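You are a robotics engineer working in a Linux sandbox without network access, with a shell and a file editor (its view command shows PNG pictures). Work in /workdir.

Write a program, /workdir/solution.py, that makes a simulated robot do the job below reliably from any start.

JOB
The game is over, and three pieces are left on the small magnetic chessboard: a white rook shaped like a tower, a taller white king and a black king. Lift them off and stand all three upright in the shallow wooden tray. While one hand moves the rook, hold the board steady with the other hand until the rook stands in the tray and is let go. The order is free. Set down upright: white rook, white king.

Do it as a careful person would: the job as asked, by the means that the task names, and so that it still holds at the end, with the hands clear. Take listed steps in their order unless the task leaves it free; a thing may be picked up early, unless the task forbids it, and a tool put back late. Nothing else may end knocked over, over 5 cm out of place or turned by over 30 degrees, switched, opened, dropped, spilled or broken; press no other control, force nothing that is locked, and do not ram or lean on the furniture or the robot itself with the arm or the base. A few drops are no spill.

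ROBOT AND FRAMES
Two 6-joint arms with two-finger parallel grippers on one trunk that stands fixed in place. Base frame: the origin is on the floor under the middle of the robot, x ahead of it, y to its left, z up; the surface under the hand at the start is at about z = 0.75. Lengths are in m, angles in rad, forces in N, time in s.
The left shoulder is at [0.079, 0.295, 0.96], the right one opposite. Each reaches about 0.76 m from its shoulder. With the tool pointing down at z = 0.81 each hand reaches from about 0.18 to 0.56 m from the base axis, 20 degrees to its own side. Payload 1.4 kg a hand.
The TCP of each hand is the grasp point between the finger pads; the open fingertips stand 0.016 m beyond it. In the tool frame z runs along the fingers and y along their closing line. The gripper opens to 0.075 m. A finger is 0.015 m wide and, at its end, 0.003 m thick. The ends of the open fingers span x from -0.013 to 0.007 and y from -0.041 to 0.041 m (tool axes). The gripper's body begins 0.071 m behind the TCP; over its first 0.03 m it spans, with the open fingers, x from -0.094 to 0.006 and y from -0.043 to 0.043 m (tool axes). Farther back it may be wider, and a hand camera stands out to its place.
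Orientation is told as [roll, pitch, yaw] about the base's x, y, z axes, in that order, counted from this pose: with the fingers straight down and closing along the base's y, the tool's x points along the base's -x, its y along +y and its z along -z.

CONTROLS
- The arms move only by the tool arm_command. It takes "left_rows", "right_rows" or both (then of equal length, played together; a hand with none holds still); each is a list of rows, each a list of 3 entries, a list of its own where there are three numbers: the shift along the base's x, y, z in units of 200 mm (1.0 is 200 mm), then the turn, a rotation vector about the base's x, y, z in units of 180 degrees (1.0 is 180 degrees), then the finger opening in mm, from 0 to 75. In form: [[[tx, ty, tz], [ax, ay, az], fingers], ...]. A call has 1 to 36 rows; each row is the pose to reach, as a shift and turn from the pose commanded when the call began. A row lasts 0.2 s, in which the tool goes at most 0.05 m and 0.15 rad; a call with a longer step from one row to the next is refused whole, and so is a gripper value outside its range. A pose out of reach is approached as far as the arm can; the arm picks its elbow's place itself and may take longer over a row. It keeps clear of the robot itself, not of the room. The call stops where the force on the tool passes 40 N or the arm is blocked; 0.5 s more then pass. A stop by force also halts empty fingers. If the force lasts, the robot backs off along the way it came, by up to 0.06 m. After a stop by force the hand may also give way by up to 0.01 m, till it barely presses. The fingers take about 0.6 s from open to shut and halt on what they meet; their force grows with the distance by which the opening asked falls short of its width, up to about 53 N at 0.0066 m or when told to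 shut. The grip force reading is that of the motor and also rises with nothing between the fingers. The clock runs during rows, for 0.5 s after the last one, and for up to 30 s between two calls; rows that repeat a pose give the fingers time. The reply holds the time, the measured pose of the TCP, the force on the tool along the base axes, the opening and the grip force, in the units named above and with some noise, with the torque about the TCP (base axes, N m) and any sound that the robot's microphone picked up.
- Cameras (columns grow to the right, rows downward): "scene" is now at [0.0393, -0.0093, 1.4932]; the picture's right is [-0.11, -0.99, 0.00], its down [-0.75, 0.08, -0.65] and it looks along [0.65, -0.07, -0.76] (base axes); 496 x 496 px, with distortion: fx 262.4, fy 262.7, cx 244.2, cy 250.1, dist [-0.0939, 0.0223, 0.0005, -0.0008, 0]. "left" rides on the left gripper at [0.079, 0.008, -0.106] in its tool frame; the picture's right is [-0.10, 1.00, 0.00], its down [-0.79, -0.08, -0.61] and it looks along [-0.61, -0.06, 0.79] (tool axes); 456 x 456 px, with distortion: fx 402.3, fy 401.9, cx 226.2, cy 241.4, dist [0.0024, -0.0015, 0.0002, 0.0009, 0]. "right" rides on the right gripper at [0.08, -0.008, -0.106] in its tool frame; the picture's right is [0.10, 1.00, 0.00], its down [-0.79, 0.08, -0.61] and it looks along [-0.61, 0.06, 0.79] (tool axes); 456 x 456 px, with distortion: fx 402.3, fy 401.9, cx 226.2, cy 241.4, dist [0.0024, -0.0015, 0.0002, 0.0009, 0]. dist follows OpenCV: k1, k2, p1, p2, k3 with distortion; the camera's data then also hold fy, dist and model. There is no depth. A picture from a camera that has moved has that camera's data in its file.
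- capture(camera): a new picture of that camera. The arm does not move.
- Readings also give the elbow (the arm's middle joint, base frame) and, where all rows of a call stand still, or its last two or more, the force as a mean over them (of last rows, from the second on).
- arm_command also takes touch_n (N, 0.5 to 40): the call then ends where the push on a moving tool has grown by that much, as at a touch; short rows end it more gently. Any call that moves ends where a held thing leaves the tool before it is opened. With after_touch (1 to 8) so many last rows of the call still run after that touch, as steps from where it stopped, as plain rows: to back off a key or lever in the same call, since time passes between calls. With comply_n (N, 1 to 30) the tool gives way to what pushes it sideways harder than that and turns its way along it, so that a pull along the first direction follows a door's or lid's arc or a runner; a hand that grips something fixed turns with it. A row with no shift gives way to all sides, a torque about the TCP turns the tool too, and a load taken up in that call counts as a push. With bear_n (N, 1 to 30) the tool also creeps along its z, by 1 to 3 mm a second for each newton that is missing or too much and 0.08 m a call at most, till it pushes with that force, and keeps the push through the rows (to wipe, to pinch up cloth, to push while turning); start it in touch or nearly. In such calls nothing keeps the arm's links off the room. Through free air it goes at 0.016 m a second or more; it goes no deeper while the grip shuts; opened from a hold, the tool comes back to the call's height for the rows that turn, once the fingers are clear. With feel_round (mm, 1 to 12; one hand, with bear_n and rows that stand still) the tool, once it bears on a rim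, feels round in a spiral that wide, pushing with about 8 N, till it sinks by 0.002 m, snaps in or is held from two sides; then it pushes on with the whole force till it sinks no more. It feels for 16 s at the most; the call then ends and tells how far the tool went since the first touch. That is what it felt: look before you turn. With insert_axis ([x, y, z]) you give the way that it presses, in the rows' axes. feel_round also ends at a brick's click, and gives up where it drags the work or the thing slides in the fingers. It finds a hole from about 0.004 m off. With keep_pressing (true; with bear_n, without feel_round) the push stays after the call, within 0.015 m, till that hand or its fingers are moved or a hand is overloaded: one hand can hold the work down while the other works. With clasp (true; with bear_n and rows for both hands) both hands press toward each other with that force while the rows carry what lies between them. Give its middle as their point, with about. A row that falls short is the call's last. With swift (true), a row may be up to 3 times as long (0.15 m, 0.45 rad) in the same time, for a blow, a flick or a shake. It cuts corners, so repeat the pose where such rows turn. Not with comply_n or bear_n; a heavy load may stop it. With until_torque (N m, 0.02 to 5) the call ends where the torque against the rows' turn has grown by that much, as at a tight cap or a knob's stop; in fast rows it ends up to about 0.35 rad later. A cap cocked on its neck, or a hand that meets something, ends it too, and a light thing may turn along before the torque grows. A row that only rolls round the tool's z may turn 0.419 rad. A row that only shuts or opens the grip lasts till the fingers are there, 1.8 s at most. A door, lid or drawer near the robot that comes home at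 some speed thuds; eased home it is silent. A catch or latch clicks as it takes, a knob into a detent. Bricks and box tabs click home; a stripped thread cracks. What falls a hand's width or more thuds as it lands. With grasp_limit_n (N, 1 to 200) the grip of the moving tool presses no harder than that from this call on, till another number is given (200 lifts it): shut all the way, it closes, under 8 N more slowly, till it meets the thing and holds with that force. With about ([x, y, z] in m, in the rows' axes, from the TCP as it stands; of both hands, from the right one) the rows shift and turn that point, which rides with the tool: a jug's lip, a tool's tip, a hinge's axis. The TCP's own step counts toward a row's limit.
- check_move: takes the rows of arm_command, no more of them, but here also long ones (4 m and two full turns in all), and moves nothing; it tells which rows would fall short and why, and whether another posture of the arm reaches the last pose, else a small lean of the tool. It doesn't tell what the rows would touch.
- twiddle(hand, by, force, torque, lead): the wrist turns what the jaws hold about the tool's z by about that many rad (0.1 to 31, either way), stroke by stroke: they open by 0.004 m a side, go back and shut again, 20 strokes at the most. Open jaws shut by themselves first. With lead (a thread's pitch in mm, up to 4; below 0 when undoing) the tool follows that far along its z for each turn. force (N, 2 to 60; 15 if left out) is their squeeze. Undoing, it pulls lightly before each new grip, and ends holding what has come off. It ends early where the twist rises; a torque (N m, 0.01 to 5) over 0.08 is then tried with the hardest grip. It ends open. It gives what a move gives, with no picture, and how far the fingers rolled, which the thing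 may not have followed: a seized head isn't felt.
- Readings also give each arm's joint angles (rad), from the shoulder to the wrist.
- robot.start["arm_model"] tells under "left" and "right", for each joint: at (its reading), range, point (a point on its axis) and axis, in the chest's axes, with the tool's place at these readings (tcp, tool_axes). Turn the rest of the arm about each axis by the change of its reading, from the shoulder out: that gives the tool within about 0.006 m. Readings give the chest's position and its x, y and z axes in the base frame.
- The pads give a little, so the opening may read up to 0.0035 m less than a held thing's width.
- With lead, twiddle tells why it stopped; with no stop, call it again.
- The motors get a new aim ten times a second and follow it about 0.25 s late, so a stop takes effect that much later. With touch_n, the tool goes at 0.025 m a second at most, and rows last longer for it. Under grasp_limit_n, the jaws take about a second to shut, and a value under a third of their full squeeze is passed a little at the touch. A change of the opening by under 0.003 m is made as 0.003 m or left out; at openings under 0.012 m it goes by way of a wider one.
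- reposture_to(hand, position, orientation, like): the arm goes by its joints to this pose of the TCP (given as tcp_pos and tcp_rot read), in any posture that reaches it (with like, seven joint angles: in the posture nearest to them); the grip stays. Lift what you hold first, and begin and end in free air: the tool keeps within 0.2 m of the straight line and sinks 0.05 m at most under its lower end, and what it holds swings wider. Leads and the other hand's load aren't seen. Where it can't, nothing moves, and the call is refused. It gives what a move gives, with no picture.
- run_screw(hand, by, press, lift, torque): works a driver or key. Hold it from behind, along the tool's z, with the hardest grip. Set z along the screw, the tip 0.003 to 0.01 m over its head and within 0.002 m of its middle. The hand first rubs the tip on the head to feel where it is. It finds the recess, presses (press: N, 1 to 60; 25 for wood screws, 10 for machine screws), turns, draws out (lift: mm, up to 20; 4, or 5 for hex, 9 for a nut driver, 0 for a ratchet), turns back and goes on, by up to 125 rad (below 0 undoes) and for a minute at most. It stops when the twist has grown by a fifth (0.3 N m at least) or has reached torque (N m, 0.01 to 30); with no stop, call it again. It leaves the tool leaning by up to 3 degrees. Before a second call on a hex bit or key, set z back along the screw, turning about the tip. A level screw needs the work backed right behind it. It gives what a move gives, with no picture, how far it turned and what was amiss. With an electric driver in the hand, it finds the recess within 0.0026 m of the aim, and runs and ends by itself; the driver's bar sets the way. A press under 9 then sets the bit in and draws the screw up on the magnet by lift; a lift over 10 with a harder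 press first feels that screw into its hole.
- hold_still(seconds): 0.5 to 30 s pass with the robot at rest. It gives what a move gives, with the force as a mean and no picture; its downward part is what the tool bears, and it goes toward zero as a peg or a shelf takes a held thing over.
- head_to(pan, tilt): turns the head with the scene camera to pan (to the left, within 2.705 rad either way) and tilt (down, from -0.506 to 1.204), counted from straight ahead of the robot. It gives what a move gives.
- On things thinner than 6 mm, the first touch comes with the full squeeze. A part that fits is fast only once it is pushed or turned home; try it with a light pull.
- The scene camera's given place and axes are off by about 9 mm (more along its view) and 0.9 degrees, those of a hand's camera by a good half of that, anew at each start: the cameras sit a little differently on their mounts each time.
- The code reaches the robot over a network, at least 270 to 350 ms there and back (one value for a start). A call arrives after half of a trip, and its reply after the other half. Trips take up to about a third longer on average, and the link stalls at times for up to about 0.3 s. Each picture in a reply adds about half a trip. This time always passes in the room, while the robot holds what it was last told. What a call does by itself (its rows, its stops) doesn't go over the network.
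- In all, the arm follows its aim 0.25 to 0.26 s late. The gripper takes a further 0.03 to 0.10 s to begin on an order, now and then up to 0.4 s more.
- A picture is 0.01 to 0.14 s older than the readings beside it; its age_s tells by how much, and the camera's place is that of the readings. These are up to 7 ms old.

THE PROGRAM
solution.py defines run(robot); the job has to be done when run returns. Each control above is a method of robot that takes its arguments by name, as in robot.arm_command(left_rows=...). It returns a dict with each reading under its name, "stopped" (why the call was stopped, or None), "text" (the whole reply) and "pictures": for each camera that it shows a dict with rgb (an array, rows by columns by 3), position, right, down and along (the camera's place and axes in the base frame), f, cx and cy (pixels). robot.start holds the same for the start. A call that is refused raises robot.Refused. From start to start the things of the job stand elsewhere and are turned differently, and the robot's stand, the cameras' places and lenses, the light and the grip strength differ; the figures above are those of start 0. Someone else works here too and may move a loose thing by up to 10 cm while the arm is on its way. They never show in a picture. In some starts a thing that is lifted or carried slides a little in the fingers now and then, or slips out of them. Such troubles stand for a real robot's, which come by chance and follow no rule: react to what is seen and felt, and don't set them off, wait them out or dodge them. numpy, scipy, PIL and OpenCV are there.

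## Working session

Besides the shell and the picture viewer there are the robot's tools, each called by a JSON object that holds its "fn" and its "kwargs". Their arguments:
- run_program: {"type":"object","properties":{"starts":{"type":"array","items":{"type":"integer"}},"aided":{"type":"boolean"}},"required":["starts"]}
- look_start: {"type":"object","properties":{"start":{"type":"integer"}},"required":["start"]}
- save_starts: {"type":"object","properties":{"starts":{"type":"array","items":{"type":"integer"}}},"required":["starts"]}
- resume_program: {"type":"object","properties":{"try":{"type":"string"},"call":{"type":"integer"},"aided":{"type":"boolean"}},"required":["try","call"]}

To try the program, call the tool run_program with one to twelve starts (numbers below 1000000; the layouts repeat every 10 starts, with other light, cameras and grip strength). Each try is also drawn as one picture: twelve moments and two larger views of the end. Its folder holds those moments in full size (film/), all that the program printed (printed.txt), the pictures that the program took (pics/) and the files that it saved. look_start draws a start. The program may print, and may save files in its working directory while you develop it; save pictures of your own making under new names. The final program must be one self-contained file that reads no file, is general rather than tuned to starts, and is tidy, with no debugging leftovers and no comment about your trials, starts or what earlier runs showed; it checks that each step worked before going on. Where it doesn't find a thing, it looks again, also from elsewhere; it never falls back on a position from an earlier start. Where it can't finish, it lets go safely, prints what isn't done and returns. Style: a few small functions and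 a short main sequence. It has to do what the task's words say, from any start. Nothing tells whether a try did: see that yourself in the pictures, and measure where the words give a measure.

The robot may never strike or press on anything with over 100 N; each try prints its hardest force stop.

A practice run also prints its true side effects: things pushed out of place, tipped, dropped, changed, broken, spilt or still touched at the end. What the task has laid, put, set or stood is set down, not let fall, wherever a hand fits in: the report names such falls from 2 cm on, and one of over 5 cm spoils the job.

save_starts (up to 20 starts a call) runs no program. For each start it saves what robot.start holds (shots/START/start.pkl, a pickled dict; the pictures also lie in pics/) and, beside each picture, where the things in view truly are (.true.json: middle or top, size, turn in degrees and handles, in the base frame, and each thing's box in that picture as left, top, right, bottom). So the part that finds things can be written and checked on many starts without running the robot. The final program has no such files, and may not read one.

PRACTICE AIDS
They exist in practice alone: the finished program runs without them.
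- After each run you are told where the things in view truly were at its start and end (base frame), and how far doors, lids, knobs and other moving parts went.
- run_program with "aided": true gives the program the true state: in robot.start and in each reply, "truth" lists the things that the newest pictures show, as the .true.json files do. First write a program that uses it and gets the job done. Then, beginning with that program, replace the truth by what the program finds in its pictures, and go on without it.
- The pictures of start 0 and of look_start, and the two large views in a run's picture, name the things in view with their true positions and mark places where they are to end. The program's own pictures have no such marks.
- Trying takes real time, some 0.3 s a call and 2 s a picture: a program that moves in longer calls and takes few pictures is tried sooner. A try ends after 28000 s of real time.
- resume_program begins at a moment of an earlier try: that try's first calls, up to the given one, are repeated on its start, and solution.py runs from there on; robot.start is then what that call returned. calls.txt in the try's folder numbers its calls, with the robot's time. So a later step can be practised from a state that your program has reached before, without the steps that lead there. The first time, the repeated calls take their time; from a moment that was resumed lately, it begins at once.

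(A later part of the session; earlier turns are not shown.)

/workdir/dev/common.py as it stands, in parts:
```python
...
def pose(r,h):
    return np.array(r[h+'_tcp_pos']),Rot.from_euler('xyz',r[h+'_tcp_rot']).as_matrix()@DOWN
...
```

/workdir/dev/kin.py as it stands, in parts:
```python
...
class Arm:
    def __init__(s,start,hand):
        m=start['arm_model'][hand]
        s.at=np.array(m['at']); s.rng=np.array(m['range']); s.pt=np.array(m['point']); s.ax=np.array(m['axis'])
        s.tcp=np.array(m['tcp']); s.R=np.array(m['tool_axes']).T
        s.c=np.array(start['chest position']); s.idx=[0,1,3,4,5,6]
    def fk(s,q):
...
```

View /workdir/pics/m.png

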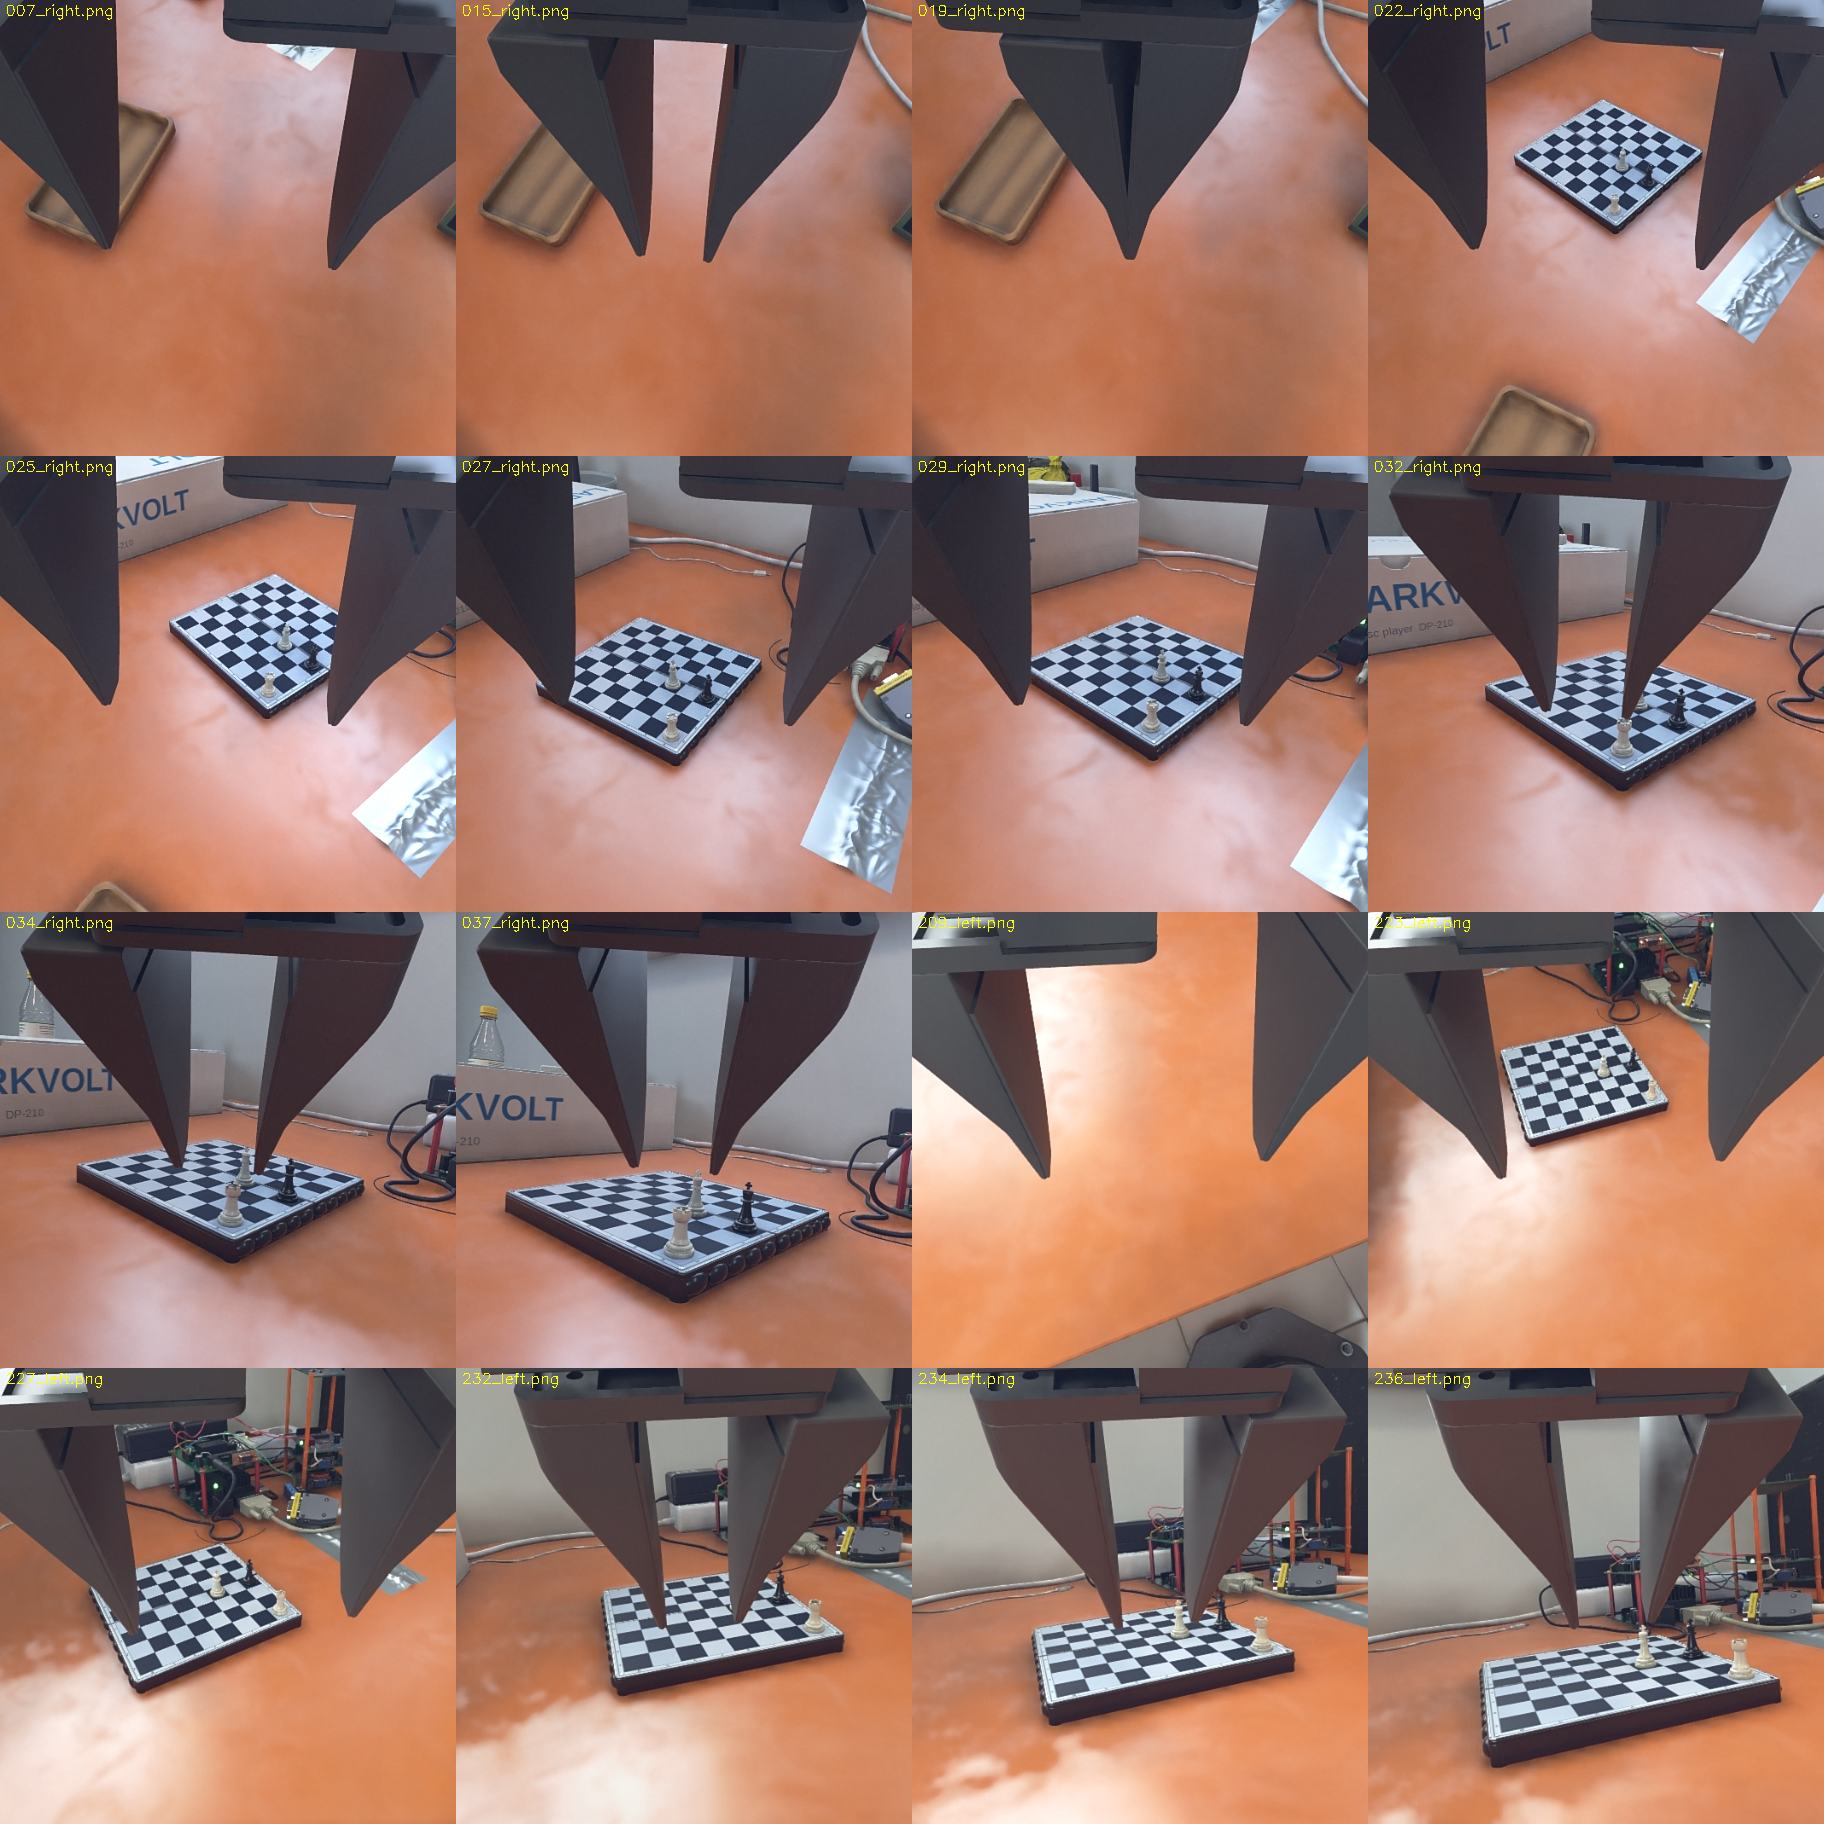

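```bash
cd /workdir; cat > dev/vis.py <<'EOF'
import numpy as np, cv2, pickle
from scipy.spatial.transform import Rotation as Rot
from scipy.optimize import least_squares
from scipy.ndimage import map_coordinates
SQ=0.01545
def frame(p=(0,0,0),rotvec=(0,0,0)):
    T=np.eye(4); T[:3,:3]=Rot.from_rotvec(rotvec).as_matrix(); T[:3,3]=p; return T
def app(T,p): return np.asarray(p)@T[:3,:3].T+T[:3,3]
inv=np.linalg.inv
class View:
    def __init__(s,pic):
        s.K=np.array([[pic['f'],0,pic['cx']],[0,pic.get('fy',pic['f']),pic['cy']],[0,0,1]])
        s.rgb=cv2.undistort(np.ascontiguousarray(pic['rgb']),s.K,np.array(pic.get('dist',np.zeros(5)))).astype(np.float32)
        s.grey=s.rgb.mean(2)
        s.T=np.eye(4); s.T[:3,:3]=Rot.from_matrix(np.array([pic['right'],pic['down'],pic['along']]).T).as_matrix(); s.T[:3,3]=pic['position']
    def px(s,pc):
        h=pc@s.K.T; return h[...,:2]/h[...,2:]
    def sample(s,img,uv):
        return map_coordinates(img,[uv[...,1],uv[...,0]],order=1,cval=np.nan)
I,J=np.meshgrid(np.arange(8),np.arange(8),indexing='ij')
CENT=np.stack([(I-3.5)*SQ,(J-3.5)*SQ,0*I],-1); SIGN=1-2*((I+J)%2)
def coarse(v,B,reach=72,yaws=(-8,-4,0,4,8),pitches=(-4,0,4)):
    """B board in camera"""
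    img=cv2.GaussianBlur(v.grey,(0,0),1.0); h,w=img.shape
    d=np.arange(-reach,reach+1,3); sh=np.stack(np.meshgrid(d,d),-1).reshape(-1,1,1,2)
    best=(-1,None)
    for a in yaws:
        for b in pitches:
            C=B@frame(rotvec=(0,0,np.radians(a))); C[:3,:3]=Rot.from_rotvec((np.radians(b),0,0)).as_matrix()@C[:3,:3]
            uv=np.round(v.px(app(C,CENT))).astype(int)+sh
            g=img[uv[...,1].clip(0,h-1),uv[...,0].clip(0,w-1)]*SIGN
            sc=np.tanh((g[:,1:]+g[:,:-1])/50).sum((1,2))+np.tanh((g[:,:,1:]+g[:,:,:-1])/50).sum((1,2))
            k=sc.argmax()
            if sc[k]>best[0]:
                ray=inv(v.K)@np.r_[v.px(C[:3,3])+sh[k,0,0],1]
                best=(sc[k],frame(rotvec=Rot.align_vectors([ray],[C[:3,3]])[0].as_rotvec())@C)
    return best
def edges():
    mid=[];nor=[];pol=[]
    for i in range(7):
        for j in range(8):
            if i!=3: mid.append(((i-3)*SQ,(j-3.5)*SQ,0)); nor.append((1,0,0)); pol.append(SIGN[i+1,j])
            mid.append(((j-3.5)*SQ,(i-3)*SQ,0)); nor.append((0,1,0)); pol.append(SIGN[j,i+1])
    return np.array(mid),np.array(nor,float),np.array(pol)
MID,NOR,POL=edges(); TAN=NOR[:,[1,0,2]]
def refine(v,B,iters=5,full=False):
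    t=np.linspace(-.4,.4,21); al=np.linspace(-.25,.25,5)
    P=MID[:,None,None]+SQ*(t[None,:,None,None]*NOR[:,None,None]+al[None,None,:,None]*TAN[:,None,None])
    for it in range(iters):
        pr=v.sample(v.grey,v.px(app(B,P))).mean(2)*POL[:,None]
        g=np.diff(pr,axis=1); con=g.sum(1)
        ok=(con>.5*np.nanpercentile(con,75))&(np.abs(g).sum(1)<1.35*con)&(con>15)
        if ok.sum()<16: return None
        wt=g[ok].clip(0)**2
        off=(wt*(t[1:]+t[:-1])/2).sum(1)/wt.sum(1)*SQ
        seen=v.px(app(B,MID[ok]+off[:,None]*NOR[ok]))
        def res(x):
            C=B@frame(x[:3],x[3:]); a=v.px(app(C,MID[ok])); d=v.px(app(C,MID[ok]+1e-3*TAN[ok]))-a
            e=seen-a
            return (d[:,0]*e[:,1]-d[:,1]*e[:,0])/np.linalg.norm(d,axis=1)
        r=least_squares(res,np.zeros(6),loss='cauchy',f_scale=1. if it<2 else .3,x_scale=[.001]*3+[.01]*3)
        B=B@frame(r.x[:3],r.x[3:])
    if full: return B,ok,off,r.fun
    return B,(abs(r.fun)<.7).sum(),np.median(abs(r.fun))
EOF
cat > dev/t1.py <<'EOF'
import sys; sys.path.insert(0,'dev')
from vis import *
from common import pose
import time
np.set_printoptions(suppress=True,linewidth=200)
out=[]
for run,c in [('004_start6',(.600,.100,.761)),('004_start1',(.700,.150,.761)),('003_start0',(.6,.1,.761))]:
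    log=pickle.load(open(f'runs/{run}/log.pkl','rb')); W=frame(c); last=None
    for r in log:
        if 'left_tcp_pos' in r: last=r
        if 'mark' in r: print(r)
        for h,pic in r.get('pictures',{}).items():
            if h=='scene': continue
            v=View(pic); t0=time.time()
            sc,B=coarse(v,inv(v.T)@W)
            o=refine(v,B) if sc>25 else None
            if o is None: print(run,h,'none',round(sc)); continue
            p,R=pose(last,h); Tt=np.eye(4); Tt[:3,:3]=R; Tt[:3,3]=p
            true=W@inv(o[0])@inv(v.T)@Tt
            fix=inv(Tt)@true
            print(run,h,round(sc),o[1],round(o[2],2),'world dp',((true[:3,3]-p)*1000).round(1),'tool dp',(fix[:3,3]*1000).round(1),'rot',np.degrees(Rot.from_matrix(fix[:3,:3]).as_rotvec()).round(2),round(time.time()-t0,2))
            out.append((run,h,last[h+'_joint angles'],Tt,true,pic,o[0]))
pickle.dump(out,open('dev/pnp.pkl','wb'))
EOF
python3 dev/t1.py
```

```text
004_start6 right none 20
004_start6 right none 15
004_start6 right none 11
004_start6 right none 9
004_start6 right none 11
004_start6 right none 7
{'mark': 'views'}
004_start6 right 110 95 0.04 world dp [ 5.4 -7.3 -5.9] tool dp [ 0.6 -9.1  5.9] rot [-0.33  2.25 -0.07] 0.06
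004_start6 right 105 88 0.04 world dp [ 5.6 -7.4 -6.1] tool dp [ 2.5 -9.1  5.8] rot [-0.56  2.22 -0.02] 0.06
004_start6 right 110 87 0.05 world dp [ 5.2 -8.7 -8.5] tool dp [  2.1 -10.1   8.2] rot [-0.02  2.5  -0.34] 0.06
004_start6 right 110 86 0.08 world dp [ 5.2 -7.8 -8.8] tool dp [ 3.9 -9.3  7.9] rot [-0.27  2.5  -0.4 ] 0.06
004_start6 right 99 57 0.11 world dp [ 4.5 -5.9 -9.4] tool dp [ 5.7 -7.4  7.5] rot [-0.55  2.49 -0.5 ] 0.06
004_start6 right 102 75 0.07 world dp [ 6.7 -8.2 -9.7] tool dp [  6.5 -10.5   7.3] rot [-0.4   2.58 -0.57] 0.06
004_start6 right 103 72 0.07 world dp [ 7.9 -8.1 -9.4] tool dp [  6.3 -11.1   7.1] rot [-0.41  2.52 -0.71] 0.06
{'mark': 'steps'}
004_start6 right 100 72 0.07 world dp [ 7.3 -7.7 -9.6] tool dp [  6.6 -10.5   7.1] rot [-0.47  2.54 -0.71] 0.06
004_start6 right 101 71 0.07 world dp [ 7.2 -7.5 -9.6] tool dp [  6.6 -10.3   7.1] rot [-0.45  2.52 -0.72] 0.06
004_start6 right 100 73 0.08 world dp [ 7.2 -7.8 -9.8] tool dp [  6.9 -10.5   7.1] rot [-0.47  2.53 -0.74] 0.06
004_start6 right 99 73 0.07 world dp [ 7.3 -7.9 -9.7] tool dp [  6.8 -10.7   7.1] rot [-0.45  2.54 -0.71] 0.06
004_start6 right 101 70 0.07 world dp [ 7.3 -7.7 -9.9] tool dp [  6.9 -10.5   7.3] rot [-0.45  2.56 -0.7 ] 0.06
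004_start6 right 96 66 0.07 world dp [  7.1  -8.  -10. ] tool dp [  7.1 -10.6   7.2] rot [-0.38  2.59 -0.68] 0.05
004_start6 right 91 55 0.05 world dp [  6.6  -7.9 -10.3] tool dp [  7.4 -10.2   7.2] rot [-0.44  2.63 -0.71] 0.06
004_start6 right 83 55 0.09 world dp [  6.8  -7.8 -10.1] tool dp [  7.1 -10.3   7.3] rot [-0.37  2.63 -0.66] 0.05
004_start6 right 86 55 0.09 world dp [  6.7  -7.8 -10.2] tool dp [  7.3 -10.2   7.3] rot [-0.38  2.62 -0.68] 0.06
004_start6 right 84 55 0.09 world dp [  6.6  -7.5 -10.1] tool dp [  7.1 -10.    7.2] rot [-0.35  2.61 -0.65] 0.05
004_start6 right 84 57 0.09 world dp [  7.4  -8.3 -10.3] tool dp [  7.2 -11.1   7.6] rot [-0.38  2.6  -0.64] 0.05
004_start6 right 90 70 0.07 world dp [  7.2  -8.6 -10.2] tool dp [  7.4 -11.1   7.2] rot [-0.43  2.63 -0.7 ] 0.06
004_start6 right 92 72 0.06 world dp [  7.3  -8.6 -10.3] tool dp [  7.4 -11.2   7.3] rot [-0.39  2.61 -0.69] 0.06
004_start6 right 87 72 0.06 world dp [  7.5  -8.8 -10.4] tool dp [  7.4 -11.5   7.4] rot [-0.42  2.64 -0.72] 0.06
004_start6 right 85 74 0.06 world dp [  6.7  -7.6 -10.4] tool dp [  7.3 -10.    7.4] rot [-0.46  2.61 -0.77] 0.06
004_start6 right 84 76 0.08 world dp [  6.1  -6.4 -10.2] tool dp [ 7.  -8.8  7.5] rot [-0.55  2.61 -0.86] 0.06
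004_start6 right 86 74 0.07 world dp [  5.7  -5.9 -10.3] tool dp [ 7.1 -8.1  7.5] rot [-0.47  2.59 -0.82] 0.06
004_start6 right 85 71 0.09 world dp [  5.7  -5.9 -10.1] tool dp [ 7.  -8.1  7.4] rot [-0.53  2.63 -0.81] 0.06
004_start6 right 87 60 0.09 world dp [  5.4  -6.  -10. ] tool dp [ 7.  -8.   7.1] rot [-0.51  2.6  -0.76] 0.06
004_start6 right 89 62 0.09 world dp [  6.4  -7.2 -10.2] tool dp [ 7.2 -9.6  7.3] rot [-0.43  2.58 -0.7 ] 0.06
004_start6 right 92 62 0.09 world dp [  6.4  -7.3 -10.4] tool dp [ 7.4 -9.6  7.4] rot [-0.39  2.59 -0.67] 0.06
004_start6 right 94 63 0.09 world dp [  6.5  -7.5 -10.4] tool dp [ 7.3 -9.8  7.4] rot [-0.49  2.62 -0.7 ] 0.06
004_start6 right 97 68 0.08 world dp [  6.6  -7.  -10.6] tool dp [ 7.2 -9.6  7.8] rot [-0.45  2.6  -0.7 ] 0.06
004_start6 right 98 69 0.07 world dp [  6.2  -6.9 -10.4] tool dp [ 7.2 -9.3  7.5] rot [-0.48  2.59 -0.72] 0.06
004_start6 right 98 69 0.07 world dp [  6.4  -7.  -10.3] tool dp [ 7.1 -9.5  7.5] rot [-0.43  2.59 -0.68] 0.06
004_start6 right 98 68 0.06 world dp [  6.3  -6.9 -10. ] tool dp [ 6.9 -9.3  7.3] rot [-0.49  2.57 -0.72] 0.06
004_start6 right 101 72 0.07 world dp [ 6.7 -7.3 -9.9] tool dp [ 6.8 -9.8  7.2] rot [-0.54  2.57 -0.74] 0.06
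004_start6 right 103 75 0.07 world dp [ 6.8 -7.3 -9.6] tool dp [ 6.6 -9.9  7. ] rot [-0.52  2.56 -0.76] 0.06
004_start6 right 103 72 0.07 world dp [ 7.  -7.  -9.4] tool dp [ 6.3 -9.8  7.1] rot [-0.47  2.55 -0.73] 0.06
004_start6 right 104 72 0.06 world dp [ 7.  -7.1 -9.6] tool dp [ 6.5 -9.9  7.2] rot [-0.46  2.56 -0.71] 0.06
004_start6 right 102 73 0.07 world dp [ 7.1 -7.  -9.7] tool dp [ 6.5 -9.9  7.3] rot [-0.45  2.55 -0.71] 0.06
004_start6 right 102 73 0.07 world dp [ 7.1 -7.1 -9.6] tool dp [ 6.4 -9.9  7.3] rot [-0.48  2.56 -0.72] 0.06
004_start6 right 103 74 0.08 world dp [ 7.1 -7.1 -9.6] tool dp [ 6.5 -9.9  7.3] rot [-0.49  2.56 -0.73] 0.06
004_start6 left 31 19 0.34 world dp [62.1 24.4  3.2] tool dp [-48.4  44.4 -11.9] rot [-2.76 -1.56 -1.67] 0.07
004_start6 left none 26
004_start6 left none 12
004_start6 left none 14
004_start6 left none 10
004_start6 left none 11
{'mark': 'views'}
004_start6 left 111 98 0.02 world dp [-8.  -2.3  6.9] tool dp [ 6.2 -4.9 -7.4] rot [-0.85 -0.96 -1.33] 0.06
004_start6 left 110 96 0.04 world dp [-8.9 -3.4  7.1] tool dp [ 6.6 -5.  -8.4] rot [-0.65 -1.09 -1.28] 0.06
004_start6 left 107 91 0.05 world dp [-10.   -0.    5.6] tool dp [ 6.3 -5.  -8.1] rot [-0.99 -0.65 -1.24] 0.06
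004_start6 left 111 96 0.06 world dp [-10.4  -0.5   5.1] tool dp [ 6.6 -4.2 -8.6] rot [-0.78 -0.8  -1.37] 0.06
004_start6 left 106 86 0.06 world dp [-10.8  -0.    3.9] tool dp [ 6.4 -2.9 -9.1] rot [-0.73 -0.84 -1.5 ] 0.06
004_start6 left 111 92 0.06 world dp [-11.9  -1.    2.5] tool dp [ 6.  -5.  -9.4] rot [-0.69 -0.73 -1.31] 0.06
004_start6 left 110 94 0.07 world dp [-12.2  -0.7   2.2] tool dp [  5.5  -4.8 -10. ] rot [-0.62 -0.75 -1.3 ] 0.06
{'mark': 'steps'}
004_start6 left 111 94 0.05 world dp [-12.1  -0.6   2.1] tool dp [ 5.5 -4.7 -9.9] rot [-0.66 -0.74 -1.36] 0.06
004_start6 left 111 93 0.05 world dp [-12.   -0.5   2.1] tool dp [ 5.5 -4.6 -9.9] rot [-0.63 -0.73 -1.36] 0.06
004_start6 left 111 94 0.06 world dp [-12.  -0.   2.] tool dp [ 5.6 -4.1 -9.9] rot [-0.69 -0.75 -1.36] 0.06
004_start6 left 111 93 0.08 world dp [-11.8  -0.4   1.8] tool dp [ 5.6 -4.5 -9.6] rot [-0.65 -0.74 -1.35] 0.06
004_start6 left 111 93 0.06 world dp [-11.8  -0.3   1.7] tool dp [ 5.6 -4.3 -9.5] rot [-0.67 -0.73 -1.37] 0.06
004_start6 left 111 94 0.07 world dp [-11.8  -0.1   1.9] tool dp [ 5.8 -4.1 -9.6] rot [-0.7  -0.72 -1.38] 0.06
004_start6 left 111 94 0.07 world dp [-12.1  -0.3   1.6] tool dp [ 6.2 -4.4 -9.6] rot [-0.68 -0.7  -1.35] 0.06
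004_start6 left 110 94 0.04 world dp [-11.6  -0.2   1.8] tool dp [ 5.8 -4.2 -9.4] rot [-0.65 -0.68 -1.36] 0.06
004_start6 left 110 94 0.05 world dp [-11.9  -0.1   1.8] tool dp [ 6.  -4.2 -9.5] rot [-0.68 -0.69 -1.4 ] 0.06
004_start6 left 111 93 0.07 world dp [-11.9  -0.1   1.9] tool dp [ 5.9 -4.2 -9.6] rot [-0.68 -0.7  -1.39] 0.06
004_start6 left 111 94 0.07 world dp [-12.3  -0.9   1.8] tool dp [ 6.  -5.  -9.6] rot [-0.63 -0.71 -1.31] 0.06
004_start6 left 111 94 0.07 world dp [-12.2  -1.1   1.9] tool dp [ 5.9 -5.2 -9.6] rot [-0.65 -0.7  -1.29] 0.06
004_start6 left 111 95 0.09 world dp [-12.3  -1.1   1.8] tool dp [ 6.  -5.2 -9.6] rot [-0.64 -0.68 -1.29] 0.06
004_start6 left 110 94 0.06 world dp [-12.2  -0.9   2.1] tool dp [ 5.8 -5.  -9.8] rot [-0.66 -0.68 -1.33] 0.06
004_start6 left 111 95 0.08 world dp [-11.9  -0.2   1.8] tool dp [ 5.9 -4.2 -9.6] rot [-0.73 -0.69 -1.39] 0.06
004_start6 left 111 93 0.09 world dp [-11.5   1.3   1.7] tool dp [ 6.  -2.7 -9.6] rot [-0.79 -0.67 -1.45] 0.06
004_start6 left 110 95 0.07 world dp [-11.5   1.1   1.9] tool dp [ 5.9 -3.  -9.7] rot [-0.82 -0.69 -1.41] 0.06
004_start6 left 110 94 0.06 world dp [-11.4   1.3   1.9] tool dp [ 5.8 -2.7 -9.7] rot [-0.8  -0.69 -1.43] 0.06
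004_start6 left 111 94 0.04 world dp [-11.5   1.1   1.9] tool dp [ 5.8 -3.  -9.7] rot [-0.78 -0.7  -1.43] 0.06
004_start6 left 110 94 0.04 world dp [-11.8  -0.3   1.8] tool dp [ 5.8 -4.3 -9.4] rot [-0.66 -0.7  -1.32] 0.06
004_start6 left 111 94 0.06 world dp [-12.2  -0.1   1.7] tool dp [ 6.2 -4.3 -9.7] rot [-0.7  -0.68 -1.34] 0.06
004_start6 left 111 93 0.07 world dp [-11.9   0.1   1.7] tool dp [ 6.  -4.  -9.6] rot [-0.7  -0.7  -1.38] 0.06
004_start6 left 111 94 0.06 world dp [-11.9  -0.1   1.7] tool dp [ 6.  -4.2 -9.5] rot [-0.69 -0.68 -1.35] 0.06
004_start6 left 111 93 0.06 world dp [-12.   -0.2   1.7] tool dp [ 6.  -4.3 -9.6] rot [-0.69 -0.7  -1.35] 0.06
004_start6 left 111 93 0.05 world dp [-11.9  -0.2   1.8] tool dp [ 5.9 -4.3 -9.6] rot [-0.68 -0.7  -1.35] 0.06
004_start6 left 110 92 0.05 world dp [-11.9   0.1   2.1] tool dp [ 5.7 -4.  -9.8] rot [-0.68 -0.7  -1.34] 0.06
004_start6 left 111 93 0.07 world dp [-11.7  -0.1   2. ] tool dp [ 5.5 -4.2 -9.7] rot [-0.69 -0.72 -1.35] 0.06
004_start6 left 111 94 0.08 world dp [-11.9  -0.1   1.9] tool dp [ 5.7 -4.2 -9.7] rot [-0.71 -0.76 -1.35] 0.07
004_start6 left 110 94 0.05 world dp [-12.   -0.1   2. ] tool dp [ 5.7 -4.2 -9.9] rot [-0.69 -0.73 -1.34] 0.06
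004_start6 left 110 94 0.05 world dp [-12.    0.1   1.8] tool dp [ 5.8 -4.1 -9.8] rot [-0.69 -0.72 -1.34] 0.06
004_start6 left 110 94 0.05 world dp [-12.    0.1   1.8] tool dp [ 5.9 -4.1 -9.8] rot [-0.69 -0.72 -1.34] 0.06
004_start6 left 111 94 0.07 world dp [-12.    0.1   1.9] tool dp [ 5.8 -4.1 -9.8] rot [-0.69 -0.73 -1.35] 0.07
004_start6 left 111 94 0.05 world dp [-12.    0.1   1.8] tool dp [ 5.8 -4.1 -9.8] rot [-0.69 -0.73 -1.35] 0.06
004_start1 right none 14
004_start1 right none 13
004_start1 right none 5
004_start1 right none 6
004_start1 right none 5
004_start1 right none 4
{'mark': 'views'}
004_start1 right 106 90 0.21 world dp [-1.   6.  -4.1] tool dp [-2.7  5.4  4.1] rot [ 2.26 -0.76  0.35] 0.06
004_start1 right 108 86 0.22 world dp [-0.   3.1 -2.4] tool dp [-2.   2.3  2.6] rot [2.13 0.03 0.16] 0.06
004_start1 right 101 85 0.21 world dp [-2.6  4.9 -2.2] tool dp [0.7 5.5 2.2] rot [ 1.8  -0.52 -0.3 ] 0.06
004_start1 right 108 89 0.21 world dp [-1.8  6.  -3.7] tool dp [-0.7  6.   4.1] rot [ 1.94 -0.35 -0.  ] 0.06
004_start1 right 63 49 0.14 world dp [ 2.1  9.8 -6.8] tool dp [-3.8  6.2  9.7] rot [ 1.7  -0.42 -0.01] 0.06
004_start1 right 46 40 0.18 world dp [ -3.4 -12.4 -18. ] tool dp [18.9 -8.2  8.1] rot [-1.24 -3.79 -0.76] 0.06
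004_start1 right 52 52 0.24 world dp [ -4.1 -11.9 -15.2] tool dp [18.  -7.3  3.6] rot [-1.1  -3.61 -0.85] 0.06
{'mark': 'steps'}
004_start1 right 54 58 0.17 world dp [ 11.1   1.9 -18.1] tool dp [ 5.3 -4.8 20.1] rot [-1.65 -4.46 -0.8 ] 0.06
004_start1 right 54 61 0.18 world dp [ 10.9   2.6 -18.1] tool dp [ 5.2 -4.1 20.2] rot [-1.26 -4.61 -0.99] 0.07
004_start1 right 56 55 0.16 world dp [  8.4   4.4 -18.1] tool dp [ 5.9 -1.2 19.5] rot [-0.73 -4.65 -0.32] 0.06
004_start1 right 55 54 0.19 world dp [  6.6   4.2 -16.7] tool dp [ 6.1 -0.3 17.4] rot [-0.43 -4.41 -0.2 ] 0.06
004_start1 right 56 61 0.23 world dp [ 12.5   2.1 -18. ] tool dp [ 4.4 -5.4 20.8] rot [-1.56 -4.67 -1.48] 0.06
004_start1 right 55 57 0.21 world dp [  3.2 -26.7 -14.4] tool dp [ 19.2 -23.7   1.6] rot [ 0.58 -3.36 -0.23] 0.07
004_start1 right 52 58 0.14 world dp [ 12.2  -7.2 -16.7] tool dp [  7.1 -12.9  16.2] rot [-2.58 -3.64 -2.31] 0.06
004_start1 right 46 49 0.1 world dp [  1.8   9.6 -17.2] tool dp [ 6.5  6.8 17.4] rot [-3.42 -3.95 -2.84] 0.06
004_start1 right 45 47 0.15 world dp [ 1.8  2.5 -2.8] tool dp [-0.2  1.   4. ] rot [ 1.   -0.06 -0.43] 0.07
004_start1 right 46 45 0.16 world dp [ 0.6  3.1 -2.5] tool dp [-0.   2.2  3.4] rot [ 1.23 -0.04 -0.26] 0.06
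004_start1 right 49 49 0.1 world dp [ 2.2  3.2 -2.2] tool dp [-1.2  1.4  4.1] rot [ 1.35 -0.03 -0.2 ] 0.06
004_start1 right 44 44 0.13 world dp [ 0.9  2.8 -2.2] tool dp [-0.2  1.8  3.2] rot [ 1.41 -0.04 -0.18] 0.06
004_start1 right 49 50 0.13 world dp [  5.8   9.7 -16.3] tool dp [ 3.5  4.6 19. ] rot [-4.99 -4.84 -4.06] 0.06
004_start1 right 60 55 0.11 world dp [ 12.4  -9.6 -14.5] tool dp [  6.5 -14.9  13.8] rot [-3.85 -4.32 -3.39] 0.06
004_start1 right 57 54 0.11 world dp [ 12.7 -14.6 -15.4] tool dp [  9.1 -19.3  12.6] rot [-4.71 -4.52 -4.52] 0.06
004_start1 right 59 48 0.11 world dp [ 10.6 -15.2 -14.7] tool dp [ 10.  -18.5  10.7] rot [-4.7  -4.37 -4.72] 0.06
004_start1 right 49 44 0.18 world dp [ -0.2  11.2 -15. ] tool dp [ 5.7  9.3 15.3] rot [-4.99 -5.19 -4.15] 0.06
004_start1 right 47 43 0.13 world dp [ 0.4  5.4 -2.1] tool dp [-1.1  4.3  3.8] rot [ 1.21 -0.03 -0.39] 0.06
004_start1 right 54 57 0.13 world dp [ 15.4   6.2 -17.5] tool dp [ 0.1 -3.7 23.8] rot [-1.82 -4.13 -1.04] 0.06
004_start1 right 54 55 0.16 world dp [  4.6  13.2 -17.2] tool dp [ 3.4  8.2 20.3] rot [-3.18 -3.8  -2.08] 0.06
004_start1 right 53 55 0.15 world dp [  6.6  15.1 -17.8] tool dp [ 1.9  8.6 22.5] rot [-3.1  -3.89 -2.08] 0.06
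004_start1 right 52 50 0.13 world dp [ 1.7  1.2 -2.3] tool dp [0.  0.1 3.1] rot [ 0.92 -0.04 -0.66] 0.06
004_start1 right 59 59 0.13 world dp [  2.8  -8.1 -15.8] tool dp [12.5 -8.2 10. ] rot [-1.29 -3.41 -1.06] 0.06
004_start1 right 59 59 0.18 world dp [ -1.2  -9.5 -15.1] tool dp [14.9 -7.1  6.8] rot [-1.12 -3.28 -0.72] 0.07
004_start1 right 57 52 0.13 world dp [ 1.5  2.7 -2.3] tool dp [-0.5  1.4  3.5] rot [ 1.13 -0.07 -0.46] 0.06
004_start1 right 57 55 0.15 world dp [ -3.3  -8.9 -14.4] tool dp [15.5 -5.4  5.3] rot [-0.83 -3.14 -0.26] 0.06
004_start1 right 56 47 0.16 world dp [ 22.4 -23.3 -17.7] tool dp [  8.4 -31.9  16.4] rot [ 2.56 -4.07  1.82] 0.06
004_start1 right 57 47 0.13 world dp [ 26.8 -20.2 -18.2] tool dp [  5.  -31.8  20.5] rot [ 1.98 -4.04  1.77] 0.06
004_start1 right 53 61 0.15 world dp [ 14.3 -14.6 -16.8] tool dp [  9.2 -20.1  14.5] rot [ 0.42 -4.07 -0.06] 0.06
004_start1 right 54 55 0.14 world dp [  9.5   4.7 -18.2] tool dp [ 5.1 -1.6 20.4] rot [-0.96 -4.47 -0.29] 0.06
004_start1 right 53 52 0.16 world dp [ -4.8 -13.2 -14.3] tool dp [18.2 -8.1  2.3] rot [-1.14 -3.27 -0.64] 0.06
004_start1 right 54 55 0.16 world dp [ -2.5 -10.3 -14.8] tool dp [16.  -7.   5.1] rot [-1.02 -3.32 -0.59] 0.06
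004_start1 right 54 54 0.15 world dp [ -2.6 -10.9 -14.7] tool dp [16.3 -7.4  4.8] rot [-1.07 -3.32 -0.63] 0.06
004_start1 left none 11
004_start1 left none 10
004_start1 left none 14
004_start1 left none 9
004_start1 left none 8
004_start1 left none 10
{'mark': 'views'}
004_start1 left 111 100 0.06 world dp [ 2.   5.8 -0.4] tool dp [-0.6  6.1  0.5] rot [-0.29  1.49  0.87] 0.06
004_start1 left 111 101 0.06 world dp [ 0.2  5.8 -1. ] tool dp [0.3 5.8 0.9] rot [-0.45  1.52  1.  ] 0.06
004_start1 left 99 83 0.07 world dp [ 1.9  6.2 -3. ] tool dp [1.6 6.5 2.6] rot [-0.12  1.75  0.81] 0.06
004_start1 left 111 97 0.09 world dp [ 1.5  7.6 -3.5] tool dp [1.7 7.7 3. ] rot [-0.27  1.73  0.81] 0.06
004_start1 left 97 75 0.1 world dp [ 1.1  8.9 -4.4] tool dp [2.6 9.  3.5] rot [-0.44  1.8   0.89] 0.06
004_start1 left 108 86 0.09 world dp [ 1.4  6.2 -5.3] tool dp [3.7 6.3 3.9] rot [-0.27  1.81  0.98] 0.06
004_start1 left 110 94 0.09 world dp [ 2.2  6.2 -4.9] tool dp [3.3 6.5 3.7] rot [-0.25  1.76  1.04] 0.06
{'mark': 'steps'}
004_start1 left 110 93 0.08 world dp [ 2.   6.5 -5.1] tool dp [3.6 6.8 3.6] rot [-0.25  1.77  1.02] 0.06
004_start1 left 110 92 0.09 world dp [ 2.1  6.7 -5.2] tool dp [3.7 7.  3.7] rot [-0.25  1.77  0.99] 0.06
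004_start1 left 110 94 0.09 world dp [ 2.2  6.9 -5.3] tool dp [3.8 7.2 3.8] rot [-0.29  1.78  0.99] 0.06
004_start1 left 110 93 0.1 world dp [ 2.1  7.3 -5.3] tool dp [3.9 7.6 3.7] rot [-0.28  1.78  0.97] 0.06
004_start1 left 110 93 0.1 world dp [ 1.9  7.1 -5.4] tool dp [4.  7.3 3.6] rot [-0.27  1.79  0.99] 0.06
004_start1 left 109 92 0.09 world dp [ 2.   7.1 -5.6] tool dp [4.  7.4 3.9] rot [-0.26  1.83  0.96] 0.06
004_start1 left 103 86 0.1 world dp [ 1.7  7.1 -5.6] tool dp [4.2 7.3 3.8] rot [-0.29  1.88  0.97] 0.06
004_start1 left 105 84 0.11 world dp [ 1.9  6.8 -5.9] tool dp [4.3 7.1 4.1] rot [-0.26  1.86  1.  ] 0.06
004_start1 left 105 85 0.1 world dp [ 1.9  6.4 -5.5] tool dp [3.9 6.7 4. ] rot [-0.25  1.87  1.01] 0.06
004_start1 left 105 84 0.12 world dp [ 2.   6.7 -5.5] tool dp [3.9 7.  4. ] rot [-0.27  1.85  0.99] 0.06
004_start1 left 105 85 0.07 world dp [ 1.4  6.1 -5.6] tool dp [4.2 6.3 3.7] rot [-0.21  1.84  1.03] 0.06
004_start1 left 101 89 0.08 world dp [ 1.6  6.2 -5.5] tool dp [4.  6.4 3.7] rot [-0.21  1.82  1.  ] 0.06
004_start1 left 105 89 0.08 world dp [ 1.6  5.8 -5.5] tool dp [4.  6.  3.8] rot [-0.18  1.82  1.  ] 0.06
004_start1 left 110 90 0.09 world dp [ 1.6  5.9 -5.3] tool dp [3.9 6.2 3.6] rot [-0.19  1.81  0.96] 0.06
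004_start1 left 110 90 0.09 world dp [ 2.   6.7 -5.6] tool dp [3.9 7.  4. ] rot [-0.24  1.84  0.91] 0.06
004_start1 left 110 91 0.09 world dp [ 2.3  8.8 -5.2] tool dp [3.8 9.1 3.6] rot [-0.33  1.82  0.81] 0.06
004_start1 left 108 92 0.1 world dp [ 2.2  8.7 -5.7] tool dp [4.2 9.  3.8] rot [-0.34  1.8   0.83] 0.06
004_start1 left 102 87 0.1 world dp [ 2.3  8.7 -5.4] tool dp [4.  9.  3.7] rot [-0.34  1.82  0.89] 0.06
004_start1 left 102 86 0.09 world dp [ 2.4  8.8 -5.7] tool dp [4.1 9.1 3.9] rot [-0.35  1.85  0.88] 0.06
004_start1 left 105 86 0.09 world dp [ 1.9  7.4 -5.5] tool dp [4.  7.6 3.7] rot [-0.27  1.84  0.96] 0.06
004_start1 left 105 86 0.1 world dp [ 1.9  7.1 -5.7] tool dp [4.2 7.4 3.9] rot [-0.25  1.84  0.96] 0.06
004_start1 left 104 86 0.1 world dp [ 1.9  6.7 -5.8] tool dp [4.2 7.  4. ] rot [-0.23  1.86  1.  ] 0.06
004_start1 left 107 90 0.09 world dp [ 1.8  7.3 -6. ] tool dp [4.5 7.5 4. ] rot [-0.3   1.85  0.96] 0.06
004_start1 left 109 90 0.1 world dp [ 1.9  7.3 -5.7] tool dp [4.2 7.6 3.9] rot [-0.27  1.85  0.95] 0.06
004_start1 left 110 91 0.08 world dp [ 1.9  7.4 -5.5] tool dp [4.  7.6 3.8] rot [-0.28  1.84  0.95] 0.06
004_start1 left 110 92 0.08 world dp [ 2.   7.5 -5.4] tool dp [3.9 7.7 3.7] rot [-0.27  1.83  0.94] 0.06
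004_start1 left 110 94 0.1 world dp [ 2.2  7.5 -5.4] tool dp [3.9 7.8 3.9] rot [-0.27  1.82  0.94] 0.06
004_start1 left 110 93 0.1 world dp [ 2.4  7.6 -5.1] tool dp [3.6 7.9 3.8] rot [-0.29  1.79  0.92] 0.06
004_start1 left 110 93 0.09 world dp [ 2.3  7.9 -5. ] tool dp [3.6 8.2 3.6] rot [-0.3   1.78  0.93] 0.06
004_start1 left 110 93 0.09 world dp [ 2.3  7.9 -5.2] tool dp [3.8 8.2 3.6] rot [-0.29  1.78  0.93] 0.06
004_start1 left 110 93 0.09 world dp [ 2.3  7.9 -5.2] tool dp [3.7 8.2 3.7] rot [-0.3   1.79  0.93] 0.06
004_start1 left 110 93 0.09 world dp [ 2.3  7.8 -5.2] tool dp [3.7 8.2 3.7] rot [-0.29  1.79  0.93] 0.06
004_start1 left 111 93 0.1 world dp [ 2.3  7.8 -5.2] tool dp [3.7 8.1 3.7] rot [-0.29  1.79  0.93] 0.06
003_start0 left 90 69 0.04 world dp [-1.8  1.5  0.7] tool dp [ 2.2  0.8 -0.7] rot [-4.1  -2.25  1.99] 0.06
003_start0 left 95 79 0.05 world dp [-3.7  0.9  1. ] tool dp [ 3.4 -0.5 -1.9] rot [-3.71 -1.95  2.24] 0.06
003_start0 left 98 76 0.05 world dp [-3.8  0.8  1.1] tool dp [ 3.5 -0.5 -2. ] rot [-3.74 -2.    2.26] 0.06
003_start0 left 97 80 0.05 world dp [-3.7  0.9  1.1] tool dp [ 3.4 -0.4 -2. ] rot [-3.73 -1.97  2.21] 0.06
003_start0 left 108 93 0.05 world dp [-6.3  1.8  3.4] tool dp [ 2.1  1.8 -6.9] rot [-2.42 -2.97  1.63] 0.06
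003_start0 right 55 28 0.14 world dp [ 49.8   9.9 -24.9] tool dp [  3.3 -49.6  26.8] rot [-5.44 -0.92  1.02] 0.07
003_start0 right none 13
003_start0 left 102 90 0.05 world dp [-4.9  2.5  2.2] tool dp [ 2.3  0.7 -5.5] rot [-3.11 -2.04  1.94] 0.06
```

```bash
cd /workdir; cat > dev/t2.py <<'EOF'
import sys; sys.path.insert(0,'dev')
from vis import *
np.set_printoptions(suppress=True,linewidth=200)
D=pickle.load(open('dev/pnp.pkl','rb'))
def rect(v,B,O,ex,ey,nx,ny):
    a,b=np.meshgrid(np.arange(nx),np.arange(ny))
    P=np.array(O)+a[...,None]*np.array(ex)+b[...,None]*np.array(ey)
    uv=v.px(app(B,P)).astype(np.float32)
    return cv2.remap(v.rgb,uv[...,0],uv[...,1],cv2.INTER_CUBIC).clip(0,255).astype(np.uint8)
d=[x for x in D if x[0]=='003_start0'][0]
v=View(d[5]); a=rect(v,d[6],(.08,.08,0),(0,-.0002,0),(-.0002,0,0),800,800)
d=[x for x in D if x[0]=='004_start6' and x[1]=='left'][4]
v=View(d[5]); b=rect(v,d[6],(.08,.08,0),(0,-.0002,0),(-.0002,0,0),800,800)
for im in (a,b):
    for k in (-69.5,69.5):
        cv2.line(im,(int(400+k*5),0),(int(400+k*5),799),(0,255,0)); 
    for k in (-68,68): cv2.line(im,(0,int(400+k*5)),(799,int(400+k*5)),(0,255,0))
B,ok,off,f=refine(v,d[6],full=True)
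for ax in (0,1):
    for k in range(-3,4):
        m=(NOR[ok][:,ax]==1)&(abs(MID[ok][:,ax]-k*SQ)<1e-5)
        if m.any(): print(ax,k,(off[m]*1000).mean().round(3))
ims=[]
for d in [[x for x in D if x[0]=='003_start0'][-1],[x for x in D if x[0]=='004_start6' and x[1]=='right'][6]]:
  v=View(d[5]); B=d[6]; cam=inv(B)[:3,3]
  for p in [(-3.5,-3.5),(-.5,-1.5),(-.5,-3.5)]:
    p=np.r_[np.array(p)*SQ,0]; u=p-cam; u[2]=0; u/=np.linalg.norm(u); r=np.array([u[1],-u[0],0])
    im=rect(v,B,p-.008*r+[0,0,.028],r/16000,(0,0,-1/16000),256,512)
    for z in range(0,28,2): cv2.line(im,(0,int((28-z)*16)),(14,int((28-z)*16)),(0,255,0)); cv2.putText(im,str(z),(16,int((28-z)*16)+4),0,.4,(0,255,0))
    for x in range(-8,9,2): cv2.line(im,(128+16*x,0),(128+16*x,12),(0,255,0))
    cv2.line(im,(128,0),(128,511),(0,255,0))
    ims.append(im)
o=np.zeros((1312,1600,3),np.uint8); o[:800]=np.hstack([a,b]); o[800:,:1536]=np.hstack(ims)
cv2.imwrite('pics/m.png',o[...,::-1])
EOF
python3 dev/t2.py
```

```text
0 -3 0.046
0 -2 -0.044
0 -1 -0.054
0 1 0.005
0 2 0.08
0 3 -0.022
1 -3 -0.008
1 -2 -0.191
1 -1 0.025
1 0 0.01
1 1 -0.016
1 2 -0.019
1 3 0.018
```

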